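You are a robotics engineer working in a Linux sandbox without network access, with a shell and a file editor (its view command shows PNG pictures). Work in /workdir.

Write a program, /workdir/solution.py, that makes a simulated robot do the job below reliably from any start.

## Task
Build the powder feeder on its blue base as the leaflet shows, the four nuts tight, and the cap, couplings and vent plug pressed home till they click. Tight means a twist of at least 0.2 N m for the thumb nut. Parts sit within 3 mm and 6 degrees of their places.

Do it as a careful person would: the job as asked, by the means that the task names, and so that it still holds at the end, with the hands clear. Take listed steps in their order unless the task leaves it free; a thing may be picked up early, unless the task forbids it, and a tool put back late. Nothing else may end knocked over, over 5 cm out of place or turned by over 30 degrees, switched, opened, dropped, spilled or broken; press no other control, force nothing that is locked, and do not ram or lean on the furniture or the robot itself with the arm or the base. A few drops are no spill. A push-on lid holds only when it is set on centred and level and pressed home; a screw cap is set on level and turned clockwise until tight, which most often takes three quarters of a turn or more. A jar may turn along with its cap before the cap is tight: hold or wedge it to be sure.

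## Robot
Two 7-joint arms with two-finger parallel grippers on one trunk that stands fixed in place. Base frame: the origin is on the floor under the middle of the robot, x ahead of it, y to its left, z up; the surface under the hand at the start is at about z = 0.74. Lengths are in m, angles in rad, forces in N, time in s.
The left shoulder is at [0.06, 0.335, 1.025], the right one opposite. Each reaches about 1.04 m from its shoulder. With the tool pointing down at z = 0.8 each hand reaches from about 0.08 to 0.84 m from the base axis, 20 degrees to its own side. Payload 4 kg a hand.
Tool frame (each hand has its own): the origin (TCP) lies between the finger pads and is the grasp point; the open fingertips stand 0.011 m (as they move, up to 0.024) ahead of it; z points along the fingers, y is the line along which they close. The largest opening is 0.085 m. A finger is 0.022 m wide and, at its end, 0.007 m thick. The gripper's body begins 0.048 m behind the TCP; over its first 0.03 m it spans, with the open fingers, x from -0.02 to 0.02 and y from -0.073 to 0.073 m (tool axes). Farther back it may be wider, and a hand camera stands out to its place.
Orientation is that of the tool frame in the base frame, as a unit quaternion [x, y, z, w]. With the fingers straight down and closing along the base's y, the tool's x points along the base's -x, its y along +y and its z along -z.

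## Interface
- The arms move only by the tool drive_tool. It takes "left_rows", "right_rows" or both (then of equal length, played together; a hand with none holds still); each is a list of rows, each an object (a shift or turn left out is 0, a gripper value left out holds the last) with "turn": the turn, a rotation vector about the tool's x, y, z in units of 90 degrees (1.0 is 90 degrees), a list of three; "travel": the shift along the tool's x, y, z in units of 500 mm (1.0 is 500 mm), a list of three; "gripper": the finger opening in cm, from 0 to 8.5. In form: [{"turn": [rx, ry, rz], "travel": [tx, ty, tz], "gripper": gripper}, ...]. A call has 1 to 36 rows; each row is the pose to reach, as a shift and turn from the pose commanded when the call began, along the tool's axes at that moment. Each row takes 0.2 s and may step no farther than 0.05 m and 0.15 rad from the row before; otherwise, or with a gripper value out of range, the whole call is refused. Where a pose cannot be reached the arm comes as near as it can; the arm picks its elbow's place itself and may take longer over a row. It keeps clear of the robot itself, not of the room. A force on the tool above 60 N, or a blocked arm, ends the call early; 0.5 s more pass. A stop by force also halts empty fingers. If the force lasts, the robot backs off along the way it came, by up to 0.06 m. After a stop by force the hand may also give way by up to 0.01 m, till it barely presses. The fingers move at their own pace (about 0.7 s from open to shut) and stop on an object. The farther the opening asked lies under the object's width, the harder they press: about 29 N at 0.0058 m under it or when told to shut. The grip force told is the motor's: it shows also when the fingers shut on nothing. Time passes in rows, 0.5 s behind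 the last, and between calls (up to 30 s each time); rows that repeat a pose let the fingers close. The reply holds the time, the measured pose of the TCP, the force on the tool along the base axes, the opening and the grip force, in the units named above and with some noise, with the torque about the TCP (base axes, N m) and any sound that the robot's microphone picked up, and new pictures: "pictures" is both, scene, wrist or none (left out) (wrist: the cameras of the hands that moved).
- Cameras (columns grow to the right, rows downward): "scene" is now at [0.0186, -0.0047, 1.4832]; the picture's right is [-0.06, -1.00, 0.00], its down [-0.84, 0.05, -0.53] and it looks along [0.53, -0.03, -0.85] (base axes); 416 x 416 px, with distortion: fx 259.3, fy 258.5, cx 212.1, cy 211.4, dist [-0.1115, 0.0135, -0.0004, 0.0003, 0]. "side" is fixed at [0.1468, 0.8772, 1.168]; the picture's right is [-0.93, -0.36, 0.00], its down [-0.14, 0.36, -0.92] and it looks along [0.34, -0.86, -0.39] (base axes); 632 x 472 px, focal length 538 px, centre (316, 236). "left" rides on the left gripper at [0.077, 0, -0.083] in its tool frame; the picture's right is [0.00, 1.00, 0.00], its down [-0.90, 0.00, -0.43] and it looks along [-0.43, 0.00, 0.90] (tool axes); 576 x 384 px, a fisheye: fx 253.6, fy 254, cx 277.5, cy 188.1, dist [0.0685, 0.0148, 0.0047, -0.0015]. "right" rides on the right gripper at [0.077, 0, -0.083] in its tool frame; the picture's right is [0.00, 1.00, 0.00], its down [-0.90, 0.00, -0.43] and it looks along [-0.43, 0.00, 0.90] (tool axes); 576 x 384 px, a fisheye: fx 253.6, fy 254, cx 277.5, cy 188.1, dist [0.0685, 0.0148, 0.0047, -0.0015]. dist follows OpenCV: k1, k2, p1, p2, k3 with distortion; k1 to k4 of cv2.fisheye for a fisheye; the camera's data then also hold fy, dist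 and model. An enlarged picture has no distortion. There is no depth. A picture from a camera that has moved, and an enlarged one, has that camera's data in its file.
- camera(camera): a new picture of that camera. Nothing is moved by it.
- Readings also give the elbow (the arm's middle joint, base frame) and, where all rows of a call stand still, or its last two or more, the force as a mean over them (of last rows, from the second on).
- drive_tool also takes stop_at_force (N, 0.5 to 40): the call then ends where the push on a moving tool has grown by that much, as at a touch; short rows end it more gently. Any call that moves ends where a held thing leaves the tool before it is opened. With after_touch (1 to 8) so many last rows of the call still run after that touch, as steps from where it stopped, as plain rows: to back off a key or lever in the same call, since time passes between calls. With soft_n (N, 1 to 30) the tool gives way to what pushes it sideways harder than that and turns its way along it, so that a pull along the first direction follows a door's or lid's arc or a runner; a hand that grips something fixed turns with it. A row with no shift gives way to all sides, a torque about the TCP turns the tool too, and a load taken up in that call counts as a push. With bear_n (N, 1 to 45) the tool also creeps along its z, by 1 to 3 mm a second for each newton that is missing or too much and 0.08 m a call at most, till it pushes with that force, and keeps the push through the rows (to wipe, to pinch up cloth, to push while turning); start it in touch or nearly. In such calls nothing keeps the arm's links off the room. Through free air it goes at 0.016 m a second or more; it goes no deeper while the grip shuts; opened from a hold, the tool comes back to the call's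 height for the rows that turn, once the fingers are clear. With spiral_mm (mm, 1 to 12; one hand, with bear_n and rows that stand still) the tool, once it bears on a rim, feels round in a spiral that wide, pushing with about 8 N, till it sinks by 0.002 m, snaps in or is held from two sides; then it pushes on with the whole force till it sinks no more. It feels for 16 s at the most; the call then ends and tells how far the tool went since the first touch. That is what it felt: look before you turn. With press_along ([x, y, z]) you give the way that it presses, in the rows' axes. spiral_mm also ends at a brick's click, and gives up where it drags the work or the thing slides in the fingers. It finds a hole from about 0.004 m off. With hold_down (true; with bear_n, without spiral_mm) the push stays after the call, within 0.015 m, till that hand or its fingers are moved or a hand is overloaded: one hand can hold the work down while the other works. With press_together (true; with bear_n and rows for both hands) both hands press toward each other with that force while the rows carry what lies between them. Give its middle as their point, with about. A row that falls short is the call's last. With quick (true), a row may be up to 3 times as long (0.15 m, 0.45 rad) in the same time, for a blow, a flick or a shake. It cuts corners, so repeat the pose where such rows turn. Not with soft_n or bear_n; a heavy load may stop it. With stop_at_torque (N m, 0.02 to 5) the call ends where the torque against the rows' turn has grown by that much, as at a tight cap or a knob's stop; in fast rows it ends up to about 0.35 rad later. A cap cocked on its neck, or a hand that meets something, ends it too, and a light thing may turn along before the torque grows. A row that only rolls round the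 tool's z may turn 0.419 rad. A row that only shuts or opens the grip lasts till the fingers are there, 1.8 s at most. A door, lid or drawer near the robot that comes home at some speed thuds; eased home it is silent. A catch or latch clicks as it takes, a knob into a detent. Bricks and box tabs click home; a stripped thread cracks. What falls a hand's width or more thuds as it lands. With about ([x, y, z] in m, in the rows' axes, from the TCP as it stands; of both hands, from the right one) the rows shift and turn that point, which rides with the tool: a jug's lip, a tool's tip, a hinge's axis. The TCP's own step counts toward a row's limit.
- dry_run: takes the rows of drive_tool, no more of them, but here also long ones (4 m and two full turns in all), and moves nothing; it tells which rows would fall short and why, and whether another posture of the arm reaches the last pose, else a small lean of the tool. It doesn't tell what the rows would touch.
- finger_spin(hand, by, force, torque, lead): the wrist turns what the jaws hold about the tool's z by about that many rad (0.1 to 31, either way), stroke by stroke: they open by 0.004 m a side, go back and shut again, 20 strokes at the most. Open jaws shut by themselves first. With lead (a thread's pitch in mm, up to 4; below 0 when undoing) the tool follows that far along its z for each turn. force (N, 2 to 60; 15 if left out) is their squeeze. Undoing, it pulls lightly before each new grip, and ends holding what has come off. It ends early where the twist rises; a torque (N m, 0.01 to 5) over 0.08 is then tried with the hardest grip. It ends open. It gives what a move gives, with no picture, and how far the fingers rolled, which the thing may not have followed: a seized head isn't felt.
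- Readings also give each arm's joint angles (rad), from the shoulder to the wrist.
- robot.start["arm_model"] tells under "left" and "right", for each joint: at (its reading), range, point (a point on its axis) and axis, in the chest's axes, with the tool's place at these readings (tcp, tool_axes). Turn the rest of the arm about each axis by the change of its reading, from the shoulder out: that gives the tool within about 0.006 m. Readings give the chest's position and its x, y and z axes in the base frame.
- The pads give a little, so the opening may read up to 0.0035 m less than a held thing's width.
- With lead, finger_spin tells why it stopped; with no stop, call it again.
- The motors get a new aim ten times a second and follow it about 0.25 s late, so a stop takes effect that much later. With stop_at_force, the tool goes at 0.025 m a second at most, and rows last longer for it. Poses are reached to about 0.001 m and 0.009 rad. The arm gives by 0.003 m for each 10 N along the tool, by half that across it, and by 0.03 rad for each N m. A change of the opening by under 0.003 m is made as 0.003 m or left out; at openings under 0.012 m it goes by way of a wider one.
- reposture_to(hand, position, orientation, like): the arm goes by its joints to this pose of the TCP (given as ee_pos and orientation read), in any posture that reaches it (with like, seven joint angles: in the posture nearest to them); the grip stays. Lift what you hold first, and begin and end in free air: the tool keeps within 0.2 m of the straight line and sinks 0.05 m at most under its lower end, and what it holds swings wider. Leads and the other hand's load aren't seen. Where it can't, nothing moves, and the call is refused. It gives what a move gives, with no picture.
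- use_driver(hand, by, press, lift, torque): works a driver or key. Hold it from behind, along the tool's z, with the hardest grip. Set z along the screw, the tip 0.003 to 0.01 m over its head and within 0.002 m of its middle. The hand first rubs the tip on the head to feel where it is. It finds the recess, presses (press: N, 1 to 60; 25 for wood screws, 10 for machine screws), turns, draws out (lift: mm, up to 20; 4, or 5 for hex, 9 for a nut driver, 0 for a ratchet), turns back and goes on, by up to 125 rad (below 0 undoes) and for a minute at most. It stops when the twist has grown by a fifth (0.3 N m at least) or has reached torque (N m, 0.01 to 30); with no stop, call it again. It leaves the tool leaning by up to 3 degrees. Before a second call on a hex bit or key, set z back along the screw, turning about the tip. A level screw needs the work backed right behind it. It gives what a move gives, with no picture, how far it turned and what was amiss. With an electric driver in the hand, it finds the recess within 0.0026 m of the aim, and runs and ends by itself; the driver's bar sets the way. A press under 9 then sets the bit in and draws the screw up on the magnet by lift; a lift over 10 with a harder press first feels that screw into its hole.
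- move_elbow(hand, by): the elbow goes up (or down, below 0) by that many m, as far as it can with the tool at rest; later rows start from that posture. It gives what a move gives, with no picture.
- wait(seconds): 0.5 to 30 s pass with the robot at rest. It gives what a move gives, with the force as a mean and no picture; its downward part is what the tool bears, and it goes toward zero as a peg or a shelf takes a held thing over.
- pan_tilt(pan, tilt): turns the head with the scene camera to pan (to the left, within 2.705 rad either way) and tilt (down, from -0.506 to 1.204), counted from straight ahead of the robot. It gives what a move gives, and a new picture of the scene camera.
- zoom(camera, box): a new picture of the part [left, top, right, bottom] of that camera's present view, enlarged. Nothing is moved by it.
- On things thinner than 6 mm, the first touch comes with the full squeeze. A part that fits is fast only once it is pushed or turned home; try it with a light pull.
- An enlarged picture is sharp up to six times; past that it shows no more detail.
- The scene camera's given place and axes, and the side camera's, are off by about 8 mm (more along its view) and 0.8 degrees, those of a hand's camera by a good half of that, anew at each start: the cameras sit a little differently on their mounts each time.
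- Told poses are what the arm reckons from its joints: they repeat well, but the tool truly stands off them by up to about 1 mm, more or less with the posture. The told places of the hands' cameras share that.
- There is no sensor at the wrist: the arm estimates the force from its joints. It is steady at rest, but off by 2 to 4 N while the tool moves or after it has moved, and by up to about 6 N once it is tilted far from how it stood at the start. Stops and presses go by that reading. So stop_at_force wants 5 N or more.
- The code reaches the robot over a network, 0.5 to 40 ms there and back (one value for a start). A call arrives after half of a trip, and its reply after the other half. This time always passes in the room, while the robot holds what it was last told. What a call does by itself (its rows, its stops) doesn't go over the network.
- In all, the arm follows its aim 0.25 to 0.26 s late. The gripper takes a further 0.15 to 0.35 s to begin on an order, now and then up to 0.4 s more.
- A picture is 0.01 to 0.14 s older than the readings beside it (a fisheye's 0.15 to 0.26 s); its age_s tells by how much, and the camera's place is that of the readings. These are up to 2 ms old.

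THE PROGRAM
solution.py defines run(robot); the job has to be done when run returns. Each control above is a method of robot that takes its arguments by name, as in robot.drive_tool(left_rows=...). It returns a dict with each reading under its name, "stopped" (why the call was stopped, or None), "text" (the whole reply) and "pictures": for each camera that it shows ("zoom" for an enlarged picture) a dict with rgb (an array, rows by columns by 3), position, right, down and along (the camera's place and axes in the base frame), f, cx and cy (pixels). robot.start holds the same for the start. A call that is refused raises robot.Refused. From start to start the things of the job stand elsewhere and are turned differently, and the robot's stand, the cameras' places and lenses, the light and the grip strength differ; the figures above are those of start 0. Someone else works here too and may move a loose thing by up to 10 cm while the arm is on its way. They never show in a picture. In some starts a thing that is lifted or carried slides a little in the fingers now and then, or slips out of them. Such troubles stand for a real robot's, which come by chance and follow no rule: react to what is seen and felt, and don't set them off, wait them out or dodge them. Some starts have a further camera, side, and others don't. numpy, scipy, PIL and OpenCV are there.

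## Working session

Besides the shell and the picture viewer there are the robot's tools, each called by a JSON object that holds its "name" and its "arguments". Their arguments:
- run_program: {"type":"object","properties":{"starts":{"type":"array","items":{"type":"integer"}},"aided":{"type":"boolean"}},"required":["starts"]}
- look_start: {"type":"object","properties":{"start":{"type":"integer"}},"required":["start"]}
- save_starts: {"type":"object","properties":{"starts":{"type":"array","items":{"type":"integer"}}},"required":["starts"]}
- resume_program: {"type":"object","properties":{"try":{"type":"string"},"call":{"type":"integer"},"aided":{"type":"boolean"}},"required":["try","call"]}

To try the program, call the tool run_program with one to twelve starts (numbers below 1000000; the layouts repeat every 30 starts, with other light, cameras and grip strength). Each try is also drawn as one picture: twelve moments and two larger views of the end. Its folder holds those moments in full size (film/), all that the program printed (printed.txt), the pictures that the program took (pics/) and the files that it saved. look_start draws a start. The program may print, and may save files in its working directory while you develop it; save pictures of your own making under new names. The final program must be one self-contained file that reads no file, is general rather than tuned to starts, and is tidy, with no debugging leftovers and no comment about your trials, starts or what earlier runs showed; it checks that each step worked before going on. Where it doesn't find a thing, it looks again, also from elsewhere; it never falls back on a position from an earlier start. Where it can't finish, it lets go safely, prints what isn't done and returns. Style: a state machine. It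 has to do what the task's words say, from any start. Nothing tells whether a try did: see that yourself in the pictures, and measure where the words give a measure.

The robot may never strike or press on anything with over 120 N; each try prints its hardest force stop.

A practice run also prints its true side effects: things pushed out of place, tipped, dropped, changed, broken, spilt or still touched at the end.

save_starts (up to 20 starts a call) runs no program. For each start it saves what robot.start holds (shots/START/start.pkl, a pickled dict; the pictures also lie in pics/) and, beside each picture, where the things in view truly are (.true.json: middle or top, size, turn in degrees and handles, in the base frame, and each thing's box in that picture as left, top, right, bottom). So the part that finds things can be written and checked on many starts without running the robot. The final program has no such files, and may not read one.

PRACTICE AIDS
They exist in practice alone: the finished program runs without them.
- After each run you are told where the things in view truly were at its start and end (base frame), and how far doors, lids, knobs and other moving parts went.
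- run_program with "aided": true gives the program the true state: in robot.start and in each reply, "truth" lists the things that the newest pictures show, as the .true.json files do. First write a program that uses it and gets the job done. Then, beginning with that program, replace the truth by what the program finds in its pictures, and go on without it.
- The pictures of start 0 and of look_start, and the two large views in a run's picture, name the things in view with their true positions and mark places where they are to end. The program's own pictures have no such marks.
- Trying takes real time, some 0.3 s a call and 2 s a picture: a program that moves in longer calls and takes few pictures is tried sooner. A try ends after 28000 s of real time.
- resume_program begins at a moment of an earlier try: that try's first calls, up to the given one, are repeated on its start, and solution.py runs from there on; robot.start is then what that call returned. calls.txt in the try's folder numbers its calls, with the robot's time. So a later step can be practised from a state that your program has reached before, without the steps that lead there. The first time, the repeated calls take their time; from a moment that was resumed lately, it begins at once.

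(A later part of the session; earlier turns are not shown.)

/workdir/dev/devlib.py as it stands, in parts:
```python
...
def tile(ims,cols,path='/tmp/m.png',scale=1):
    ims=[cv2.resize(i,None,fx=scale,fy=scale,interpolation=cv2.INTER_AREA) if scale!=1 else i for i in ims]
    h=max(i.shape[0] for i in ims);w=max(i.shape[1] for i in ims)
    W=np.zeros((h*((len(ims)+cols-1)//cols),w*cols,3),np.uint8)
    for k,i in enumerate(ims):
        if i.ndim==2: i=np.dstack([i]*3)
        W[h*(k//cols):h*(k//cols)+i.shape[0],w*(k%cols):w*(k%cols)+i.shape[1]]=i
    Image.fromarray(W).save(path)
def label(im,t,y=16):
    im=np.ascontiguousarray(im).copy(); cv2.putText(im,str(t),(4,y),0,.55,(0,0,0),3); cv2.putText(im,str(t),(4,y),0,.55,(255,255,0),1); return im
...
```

{"name": "run_program", "arguments": {"starts": [2,3,6,25]}}

```text
start 2: the program ran to its end; ended at 81 s after 24 calls; force stops 0; side effects: none; picture: runs/018_start2/film.png
truly, at the start (base frame, m): feeder drive base middle [0.535, 0.082, 0.793], turned -90.0 degrees; glide ring middle [0.493, 0.4, 0.745], turned 1.0 degrees; metering disc middle [0.642, 0.544, 0.749], turned -139.0 degrees; chamber ring middle [0.611, 0.283, 0.766], turned -118.0 degrees; chamber cover middle [0.433, 0.268, 0.756], turned 96.0 degrees; white spreader shoe middle [0.729, -0.248, 0.767], turned -45.0 degrees; black suction shoe middle [0.497, -0.079, 0.767], turned -39.0 degrees; hopper funnel middle [0.831, -0.049, 0.768], turned 54.0 degrees; stirrer cone middle [0.484, -0.192, 0.776], turned -87.0 degrees; sight tube middle [0.42, 0.558, 0.768], turned 126.0 degrees; powder sieve middle [0.37, -0.203, 0.75], turned 8.0 degrees; hopper lid middle [0.401, -0.096, 0.75], turned 34.0 degrees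; red hub cap middle [0.669, 0.111, 0.747], turned 146.0 degrees; thumb nut middle [0.42, 0.129, 0.747], turned -104.0 degrees; thumb nut middle [0.378, 0.079, 0.747], turned 171.0 degrees; thumb nut middle [0.499, -0.361, 0.747], turned 116.0 degrees
truly, at the end (base frame, m): feeder drive base middle [0.535, 0.082, 0.793], turned -90.0 degrees; glide ring middle [0.493, 0.4, 0.745], turned 1.0 degrees; metering disc middle [0.642, 0.544, 0.749], turned -139.0 degrees; chamber ring middle [0.611, 0.283, 0.766], turned -118.0 degrees; chamber cover middle [0.433, 0.268, 0.756], turned 96.0 degrees; white spreader shoe middle [0.729, -0.248, 0.767], turned -45.0 degrees; black suction shoe middle [0.497, -0.079, 0.767], turned -39.0 degrees; hopper funnel middle [0.831, -0.049, 0.768], turned 54.0 degrees; stirrer cone middle [0.484, -0.192, 0.776], turned -87.0 degrees; sight tube middle [0.42, 0.558, 0.768], turned 126.0 degrees; powder sieve middle [0.37, -0.203, 0.75], turned 8.0 degrees; hopper lid middle [0.401, -0.096, 0.75], turned 34.0 degrees; red hub cap middle [0.669, 0.111, 0.747], turned 146.0 degrees; thumb nut middle [0.42, 0.129, 0.747], turned -104.0 degrees; thumb nut middle [0.378, 0.079, 0.747], turned 171.0 degrees; thumb nut middle [0.499, -0.361, 0.747], turned 116.0 degrees

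start 3: the program ran to its end; ended at 74 s after 21 calls; force stops 0; side effects: none; picture: runs/018_start3/film.png
truly, at the start (base frame, m): feeder drive base middle [0.575, -0.072, 0.793], turned -90.0 degrees; glide ring middle [0.687, 0.388, 0.745], turned 40.0 degrees; metering disc middle [0.454, 0.299, 0.749], turned 32.0 degrees; chamber ring middle [0.66, 0.191, 0.766], turned -100.0 degrees; chamber cover middle [0.493, 0.129, 0.756], turned -84.0 degrees; white spreader shoe middle [0.797, -0.095, 0.767], turned 115.0 degrees; black suction shoe middle [0.582, -0.31, 0.767], turned -40.0 degrees; hopper funnel middle [0.42, -0.042, 0.768], turned 174.0 degrees; stirrer cone middle [0.505, -0.285, 0.776], turned 66.0 degrees; sight tube middle [0.71, -0.005, 0.768], turned -2.0 degrees; powder sieve middle [0.436, -0.384, 0.75], turned -119.0 degrees; hopper lid middle [0.552, -0.375, 0.75], turned -91.0 degrees; red hub cap middle [0.381, -0.144, 0.747], turned 138.0 degrees; thumb nut middle [0.525, -0.219, 0.747], turned 87.0 degrees; thumb nut middle [0.747, -0.114, 0.747], turned 172.0 degrees; thumb nut middle [0.514, -0.472, 0.747], turned 5.0 degrees
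truly, at the end (base frame, m): feeder drive base middle [0.575, -0.072, 0.793], turned -90.0 degrees; glide ring middle [0.687, 0.388, 0.745], turned 40.0 degrees; metering disc middle [0.454, 0.299, 0.749], turned 32.0 degrees; chamber ring middle [0.66, 0.191, 0.766], turned -100.0 degrees; chamber cover middle [0.493, 0.129, 0.756], turned -84.0 degrees; white spreader shoe middle [0.797, -0.095, 0.767], turned 115.0 degrees; black suction shoe middle [0.582, -0.31, 0.767], turned -40.0 degrees; hopper funnel middle [0.42, -0.042, 0.768], turned 174.0 degrees; stirrer cone middle [0.505, -0.285, 0.776], turned 66.0 degrees; sight tube middle [0.71, -0.005, 0.768], turned -2.0 degrees; powder sieve middle [0.436, -0.384, 0.75], turned -119.0 degrees; hopper lid middle [0.552, -0.375, 0.75], turned -91.0 degrees; red hub cap middle [0.381, -0.144, 0.747], turned 138.0 degrees; thumb nut middle [0.525, -0.219, 0.747], turned 87.0 degrees; thumb nut middle [0.747, -0.114, 0.747], turned 172.0 degrees; thumb nut middle [0.514, -0.472, 0.747], turned 5.0 degrees

start 6: the program ran to its end; ended at 78 s after 23 calls; force stops 0; side effects: none; picture: runs/018_start6/film.png
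truly, at the start (base frame, m): feeder drive base middle [0.554, -0.07, 0.793], turned -91.0 degrees; glide ring middle [0.572, 0.307, 0.745], turned -168.0 degrees; metering disc middle [0.444, 0.353, 0.749], turned -73.0 degrees; chamber ring middle [0.672, 0.15, 0.766], turned -99.0 degrees; chamber cover middle [0.452, 0.126, 0.756], turned 102.0 degrees; white spreader shoe middle [0.756, -0.229, 0.767], turned 172.0 degrees; black suction shoe middle [0.41, -0.471, 0.767], turned -20.0 degrees; hopper funnel middle [0.568, -0.211, 0.768], turned 4.0 degrees; stirrer cone middle [0.495, -0.199, 0.776], turned -49.0 degrees; sight tube middle [0.674, 0.325, 0.768], turned -117.0 degrees; powder sieve middle [0.498, -0.347, 0.75], turned -130.0 degrees; hopper lid middle [0.643, -0.538, 0.75], turned -42.0 degrees; red hub cap middle [0.529, -0.281, 0.747], turned -108.0 degrees; thumb nut middle [0.417, -0.161, 0.747], turned -49.0 degrees; thumb nut middle [0.556, -0.486, 0.747], turned 9.0 degrees; thumb nut middle [0.699, -0.095, 0.747], turned 62.0 degrees
truly, at the end (base frame, m): feeder drive base middle [0.554, -0.07, 0.793], turned -91.0 degrees; glide ring middle [0.572, 0.307, 0.745], turned -168.0 degrees; metering disc middle [0.444, 0.353, 0.749], turned -73.0 degrees; chamber ring middle [0.672, 0.15, 0.766], turned -99.0 degrees; chamber cover middle [0.452, 0.126, 0.756], turned 102.0 degrees; white spreader shoe middle [0.756, -0.229, 0.767], turned 172.0 degrees; black suction shoe middle [0.41, -0.471, 0.767], turned -20.0 degrees; hopper funnel middle [0.568, -0.211, 0.768], turned 4.0 degrees; stirrer cone middle [0.495, -0.199, 0.776], turned -49.0 degrees; sight tube middle [0.674, 0.325, 0.768], turned -117.0 degrees; powder sieve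 middle [0.498, -0.347, 0.75], turned -130.0 degrees; hopper lid middle [0.643, -0.538, 0.75], turned -42.0 degrees; red hub cap middle [0.529, -0.281, 0.747], turned -108.0 degrees; thumb nut middle [0.417, -0.161, 0.747], turned -49.0 degrees; thumb nut middle [0.556, -0.486, 0.747], turned 9.0 degrees; thumb nut middle [0.699, -0.095, 0.747], turned 62.0 degrees

start 25: the program ran to its end; ended at 78 s after 21 calls; force stops 0; side effects: none; picture: runs/018_start25/film.png
truly, at the start (base frame, m): feeder drive base middle [0.535, 0.132, 0.793], turned -90.0 degrees; glide ring middle [0.527, 0.524, 0.745], turned -95.0 degrees; metering disc middle [0.379, 0.546, 0.749], turned -175.0 degrees; chamber ring middle [0.633, 0.344, 0.766], turned 91.0 degrees; chamber cover middle [0.459, 0.34, 0.756], turned -110.0 degrees; white spreader shoe middle [0.367, -0.088, 0.767], turned -23.0 degrees; black suction shoe middle [0.739, -0.064, 0.767], turned -95.0 degrees; hopper funnel middle [0.668, 0.036, 0.768], turned 26.0 degrees; stirrer cone middle [0.383, -0.152, 0.776], turned -27.0 degrees; sight tube middle [0.667, 0.218, 0.768], turned -55.0 degrees; powder sieve middle [0.41, 0.198, 0.75], turned 89.0 degrees; hopper lid middle [0.463, -0.091, 0.75], turned 101.0 degrees; red hub cap middle [0.352, -0.255, 0.747], turned 140.0 degrees; thumb nut middle [0.337, 0.308, 0.747], turned -23.0 degrees; thumb nut middle [0.399, -0.322, 0.747], turned -72.0 degrees; thumb nut middle [0.498, -0.168, 0.747], turned 104.0 degrees
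truly, at the end (base frame, m): feeder drive base middle [0.535, 0.132, 0.793], turned -90.0 degrees; glide ring middle [0.527, 0.524, 0.745], turned -95.0 degrees; metering disc middle [0.379, 0.546, 0.749], turned -175.0 degrees; chamber ring middle [0.633, 0.344, 0.766], turned 91.0 degrees; chamber cover middle [0.459, 0.34, 0.756], turned -110.0 degrees; white spreader shoe middle [0.367, -0.088, 0.767], turned -23.0 degrees; black suction shoe middle [0.739, -0.064, 0.767], turned -95.0 degrees; hopper funnel middle [0.668, 0.036, 0.768], turned 26.0 degrees; stirrer cone middle [0.383, -0.152, 0.776], turned -27.0 degrees; sight tube middle [0.667, 0.218, 0.768], turned -55.0 degrees; powder sieve middle [0.41, 0.198, 0.75], turned 89.0 degrees; hopper lid middle [0.463, -0.091, 0.75], turned 101.0 degrees; red hub cap middle [0.352, -0.255, 0.747], turned 140.0 degrees; thumb nut middle [0.337, 0.308, 0.747], turned -23.0 degrees; thumb nut middle [0.399, -0.322, 0.747], turned -72.0 degrees; thumb nut middle [0.498, -0.168, 0.747], turned 104.0 degrees
```

```bash
cd /workdir && cut -c1-260 runs/018_start25/log.txt;  cut -c1-200 runs/018_start6/log.txt | head -14; cut -c1-200 runs/018_start6/log.txt | tail -22; grep -h -E 'refused|repost' runs/018_start[23]/log.txt | cut -c1-260
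```

```text
0 0s ik check [-0.7   0.74 -1.71  1.46  0.74  1.74  2.25] [ 2.42 -0.75  1.44  1.48  0.75  1.73  2.26]
0 0s like [-1.15  0.43 -0.74  1.48  0.29  1.35 -0.14]
1 10s repost l [-1.07  0.43 -0.65  1.45  0.27  1.35 -0.12] [ 420.1  600.3 1030.1] 
1 10s swivel 20 miss 0.8
1 10s ik check [ 0.22  0.34 -0.45  1.31  0.15  1.52  2.49] [ 0.22  0.34 -0.43  1.31  0.14  1.52  2.51]
1 10s like [-1.14  0.42 -0.75  1.49  0.29  1.35 -0.16]
2 18s repost r [-1.1   0.44 -0.69  1.45  0.28  1.35 -0.12] [ 420.1 -600.3 1030.2] 
2 18s swivel 20 miss 1.1
3 23s drive_ r [ 0.7   0.76 -0.72  1.17  0.47  1.39 -2.03] [338.7 150.7 968.2] 
3 23s swivel 31 miss 6.0
4 28s drive_ r [-0.6   0.07 -0.23  1.95  0.02  1.12 -1.53] [ 347.8 -443.5  998.7] 
4 28s swivel 2 miss 2.8
5 31s drive_ r [-0.38  0.04 -0.45  1.96  0.02  1.14 -0.81] [ 355.8 -311.7 1005.8] 
5 31s swivel 1 miss 2.3
6 35s drive_ r [-0.4   0.01 -0.39  2.2  -0.64  0.97  1.84] [ 330.2 -175.7  990.1] 
6 35s swivel 0 miss 1.2
7 37s drive_ r [ 0.07  0.1  -0.28  2.1  -0.15  0.44  0.29] [ 468.9 -154.4  991.2] 
7 37s swivel 2 miss 1.3
8 38s move_e r [ 0.07  0.1  -0.29  2.1  -0.14  0.43  0.29] [ 468.5 -154.7  991.3] right hand out of reach, approached as far as the arm can: row 1
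8 38s swivel 2 miss 1.7
9 41s drive_ r [-0.22  0.29 -0.53  1.91 -0.18  1.07  1.94] [ 363.9 -175.1  963.7] 
9 41s swivel 10 miss 1.3
10 46s drive_ r [ 0.13  0.35  0.12  1.62 -0.05  1.17 -0.58] [ 494.9 -306.6  989.3] 
10 46s swivel -2 miss 1.4
11 48s drive_ r [ 0.   -0.04  0.32  2.12  0.01  1.07 -1.07] [ 308.3 -412.5  984.4] 
11 48s swivel 1 miss 1.0
12 51s move_e r [ 1.21 -0.31  1.26  2.13  0.33  1.13 -1.49] [ 308.4 -412.6  984.4] 
12 51s swivel 23 miss 1.0
13 54s drive_ r [ 2.39 -0.95  1.89  1.27  0.65  1.72 -0.85] [ 518.1 -385.8  964. ] 
13 54s swivel 55 miss 0.9
14 56s drive_ r [ 3.06 -0.99  1.67  1.34  1.05  1.87 -2.2 ] [ 500.1 -128.6  982.2] right hand out of reach, approached as far as the arm can: row 8 (row 8: joint 1 at its end (1 is at the shoulder); short by 0.018 m and 0.052 rad)
14 56s swivel 66 miss 199.8
15 58s drive_ r [ 1.97 -1.21  1.37  1.5   0.77  1.5  -2.13] [ 521.9 -408.1  981.5] 
15 58s swivel 87 miss 1.5
16 62s move_e r [ 2.42 -0.56  2.83  1.49 -0.34  1.31 -1.13] [ 522.3 -407.1  981.5] right hand out of reach, approached as far as the arm can: row 1
16 62s swivel 8 miss 0.7
17 65s drive_ r [ 2.9  -0.7   2.38  1.16  0.46  1.45 -0.46] [ 601.3 -234.6 1005.4] 
17 65s swivel 27 miss 0.8
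18 68s drive_ r [ 3.06 -0.96  1.64  1.36  1.13  1.88 -2.  ] [ 512.6 -132.2 1000.4] right hand out of reach, approached as far as the arm can: row 7 (row 7: joint 1 at its end (1 is at the shoulder); short by 0.014 m and 0.07 rad)
18 68s swivel 66 miss 157.4
18 68s like [ 0.68  0.66 -0.4   1.26  0.61  1.66 -2.4 ]
19 75s repost r [ 0.7   0.65 -0.35  1.26  0.59  1.63 -2.38] [447.2 -57.  996.8] 
19 75s swivel 14 miss 0.7
20 77s drive_ r [ 0.72  0.58 -0.56  1.47  0.87  1.25 -1.79] [449.   60.4 991.4] 
20 77s swivel 19 miss 1.1
20 77s like [ 0.79  0.56 -0.46  1.47  0.82  1.21 -1.76]
21 78s repost r [ 0.78  0.56 -0.46  1.48  0.83  1.21 -1.76] [448.9  60.2 990.7] 
21 78s swivel 16 miss 0.8
0 0s ik check [ 0.23  0.6  -0.49  1.17  0.27  1.43  2.47] [ 0.23  0.61 -0.46  1.16  0.26  1.43  2.49]
0 0s like [-1.14  0.42 -0.75  1.49  0.29  1.35 -0.16]
1 8s repost l [-1.09  0.44 -0.68  1.46  0.27  1.34 -0.12] [ 420.1  600.5 1030. ] 
1 8s swivel 19 miss 1.0
1 8s ik check [ 0.72  0.44  1.31  1.53 -0.43  1.49 -2.55] [ 0.75  0.43  1.35  1.55 -0.42  1.5  -2.53]
1 8s like [-1.15  0.42 -0.76  1.49  0.29  1.35 -0.16]
2 16s repost r [-1.1   0.44 -0.69  1.45  0.28  1.35 -0.14] [ 419.9 -599.9 1030.2] 
2 16s swivel 20 miss 0.7
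3 20s drive_ l [ 0.25  0.87 -0.87  1.04  0.52  1.77 -0.35] [463.3  54.9 978. ] 
3 20s swivel 40 miss 2.0
4 22s drive_ l [-0.46  0.72 -0.68  1.34 -0.03  1.48 -1.05] [494.7 254.2 975.4] 
4 22s swivel 27 miss 2.3
5 28s drive_ l [ 0.56  0.71 -1.06  1.42  0.88  1.59  0.2 ] [352.8 -51.9 997.3] 
6 29s drive_ l [ 0.9   0.86 -0.96  1.14  1.02  1.85  0.73] [ 321.4 -118.3 1001.9] 
13 50s swivel -24 miss 2.4
14 52s drive_ l [ 0.93  0.55  0.75  1.52 -0.76  0.81  0.77] [ 610.8   15.1 1004.8] 
14 52s swivel -23 miss 1.5
15 56s drive_ l [ 0.85  0.99  0.95  0.75 -1.06  1.61 -1.66] [ 584.2 -113.8  971.9] 
15 56s swivel -46 miss 0.8
16 61s drive_ l [ 1.23  0.44  0.65  1.53 -0.34  1.24  0.89] [378.2 -19.  996.3] 
17 63s drive_ l [ 1.24  0.34  0.5   1.63 -0.17  1.22  1.34] [ 331.1    1.9 1002.1] 
17 63s swivel -11 miss 1.4
18 64s move_e l [ 1.24  0.34  0.5   1.63 -0.17  1.22  1.33] [ 331.5    1.6 1002. ] left hand out of reach, approached as far as the arm can: row 1
18 64s swivel -11 miss 1.0
19 66s drive_ l [ 0.69  0.43  0.73  1.6  -0.3   1.23  1.54] [494.9 242.  988.6] 
19 66s swivel -19 miss 2.3
20 69s drive_ l [ 0.75  0.73  1.08  1.33 -0.64  1.44  0.17] [575.2 228.9 979. ] 
20 69s swivel -42 miss 1.4
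20 69s like [-0.04  0.59 -0.43  1.3   0.24  1.3  -0.52]
21 73s repost l [-0.04  0.6  -0.4   1.29  0.23  1.3  -0.5 ] [575.2 228.8 979.9] 
21 73s swivel 15 miss 0.9
22 76s drive_ l [ 0.58  0.51 -0.06  1.34  0.04  1.29 -2.28] [474.8  37.9 997.5] 
22 76s swivel 2 miss 2.2
22 76s like [ 0.36  0.54 -0.45  1.33  0.24  1.32 -2.45]
23 78s repost l [ 0.35  0.55 -0.45  1.32  0.24  1.33 -2.44] [474.8  38.3 999.1] 
23 78s swivel 16 miss 0.7
1 8s repost l [-1.08  0.44 -0.67  1.45  0.27  1.35 -0.12] [ 420.5  600.2 1030. ] 
2 16s repost r [-1.1   0.44 -0.68  1.46  0.27  1.35 -0.12] [ 419.9 -600.1 1030. ] 
22 75s repost l [-0.66  0.25 -0.91  1.94 -0.01  0.81 -2.39] [445.8 221.9 984.4] 
24 81s repost l [-0.14  0.37 -0.66  1.73  0.48  0.89 -0.76] [534.3 194.4 991.1] 
1 8s repost l [-1.1   0.44 -0.69  1.46  0.28  1.34 -0.13] [ 420.5  600.1 1029.8] 
2 16s repost r [-1.1   0.44 -0.69  1.46  0.28  1.35 -0.13] [ 419.5 -600.  1029.5] 
19 67s repost r [ 0.26  0.33 -0.74  1.77  0.17  0.83  0.23] [347.2  41.9 997.2] 
21 74s repost r [-0.72  0.5  -0.52  1.58 -0.05  1.25  2.01] [ 472.8 -403.2  970.7] 
```

```bash
cd /workdir && python - <<'E'
exec(open('/workdir/dev/devlib.py').read())
fs=sorted(glob.glob('runs/017_start12/d_*verify*.jpg'))[1:3]+sorted(glob.glob('runs/017_start2/d_*measure_load_cover*.jpg'))[1:2]+sorted(glob.glob('runs/017_start14/d_*align_base*.jpg'))[-1:]
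ims=[]
for f in fs:
    im=np.array(Image.open(f)); ims.append(label(im[:,-576:],f.split('/')[-1][2:-4]))
ims+= [np.array(Image.open(f).convert('RGB')) for f in ['runs/005_start0/z_hopper_funnel_1.png']]
fs=sorted(glob.glob('runs/017_start6/pics/*zoom.png'))
ims.append(np.array(Image.open(fs[-1]).convert('RGB')))
tile(ims,3,scale=.85)
E
grep -E 'verify stirrer' runs/017_start12/log.txt
```

```text
157 192s  verify stirrer sup 0.31 [313.16 385.47 758.31] z-axis[-0.16 -0.23] yaw 3.8 eye 197
160 196s  verify stirrer sup 0.35 [313.14 385.32 759.04] z-axis[-0.01 -0.13] yaw 3.8 eye 197
204 268s  verify stirrer sup 0.32 [313.48 384.03 759.91] z-axis[ 0.04 -0.19] yaw 3.8 eye 197
207 270s  verify stirrer sup 0.37 [313.42 384.06 759.64] z-axis[ 0.02 -0.26] yaw 3.8 eye 198
239 321s  verify stirrer sup 0.81 [313.77 382.65 760.04] z-axis[0.22 0.04] yaw 3.8 eye 196
242 325s  verify stirrer sup 0.75 [313.46 382.72 759.49] z-axis[-0.19 -0.23] yaw 3.8 eye 197
296 419s  verify stirrer sup 0.28 [312.24 382.67 759.63] z-axis[0.16 0.29] yaw -26.2 eye 196
299 423s  verify stirrer sup 0.33 [312.32 382.64 758.25] z-axis[-0.04  0.16] yaw -26.2 eye 197
376 556s  verify stirrer sup 0.74 [310.16 383.3  759.66] z-axis[ 0.15 -0.15] yaw 153.8 eye 195
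379 560s  verify stirrer sup 0.75 [310.15 383.35 759.51] z-axis[-0.14 -0.15] yaw 153.8 eye 196
411 614s  verify stirrer sup 0.71 [309.56 383.25 759.57] z-axis[ 0.19 -0.2 ] yaw 153.8 eye 197
414 617s  verify stirrer sup 0.79 [309.31 383.34 759.17] z-axis[ 0.03 -0.1 ] yaw 153.8 eye 197
```

View /tmp/m.png

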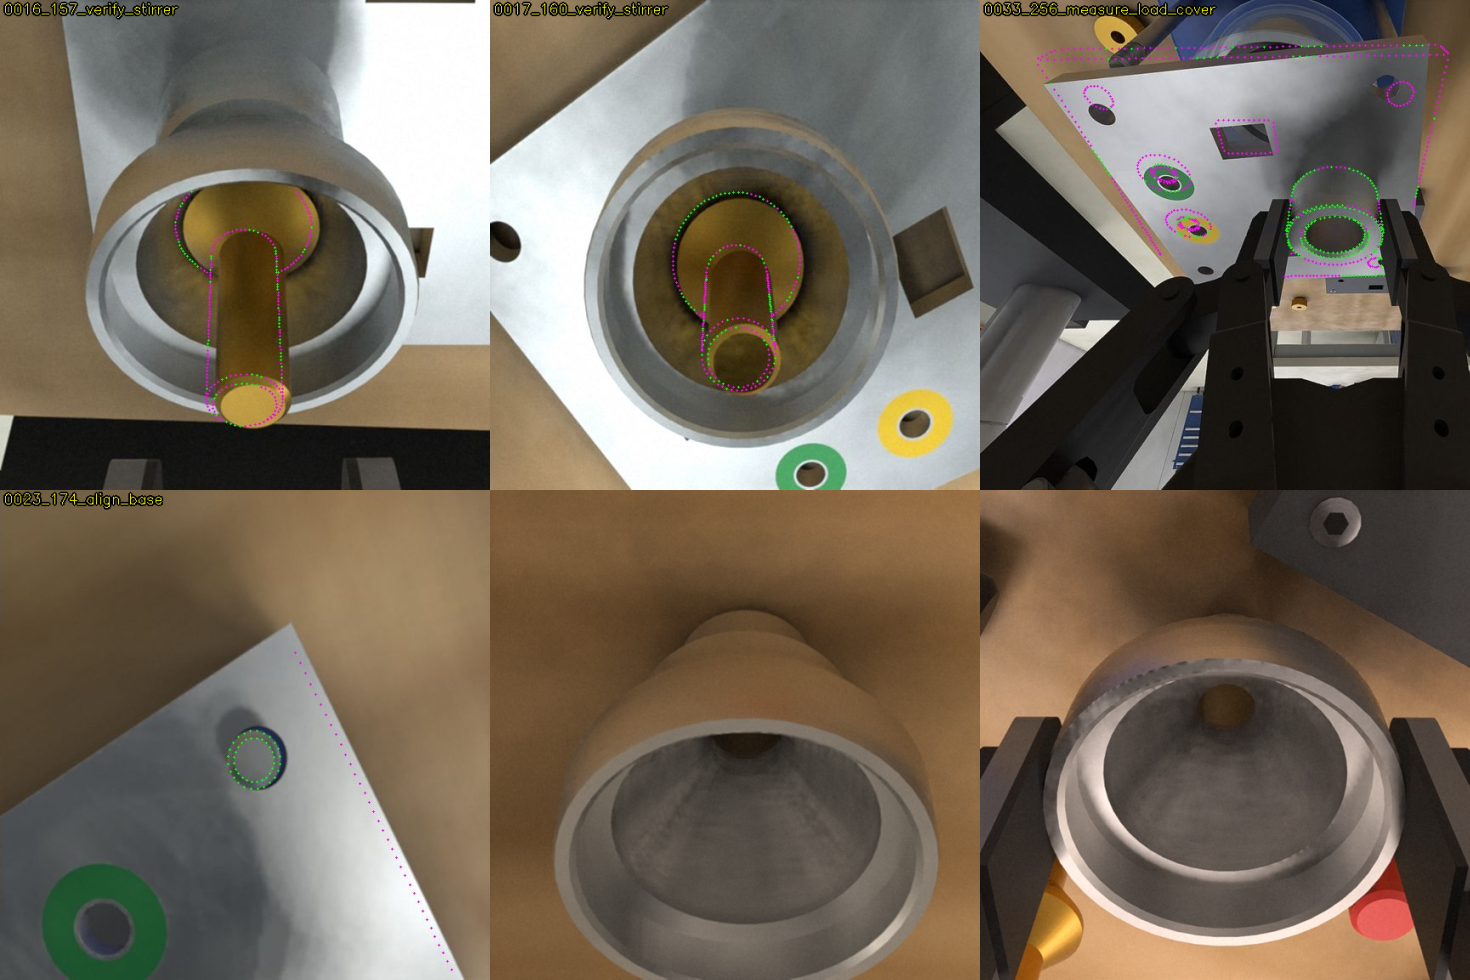

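```bash
cd /workdir && wc -l src/* dev/*.py
```

```text
   297 src/10_geometry.py
   125 src/20_models.py
    86 src/25_parts.py
   305 src/30_vision.py
   376 src/35_search.py
   224 src/40_arm.py
   325 src/50_planner.py
   511 src/60_job.py
     8 dev/build.py
    89 dev/devlib.py
   146 dev/exp1.py
    17 dev/exp1_run.py
    23 dev/exp2_run.py
    36 dev/exp3_run.py
    45 dev/exp4_run.py
    67 dev/hooks.py
    54 dev/lib0.py
    12 dev/mont.py
    13 dev/ortho.py
    47 dev/spy.py
    13 dev/subsets.py
    25 dev/t_detect.py
    57 dev/t_plan.py
  2901 total
```

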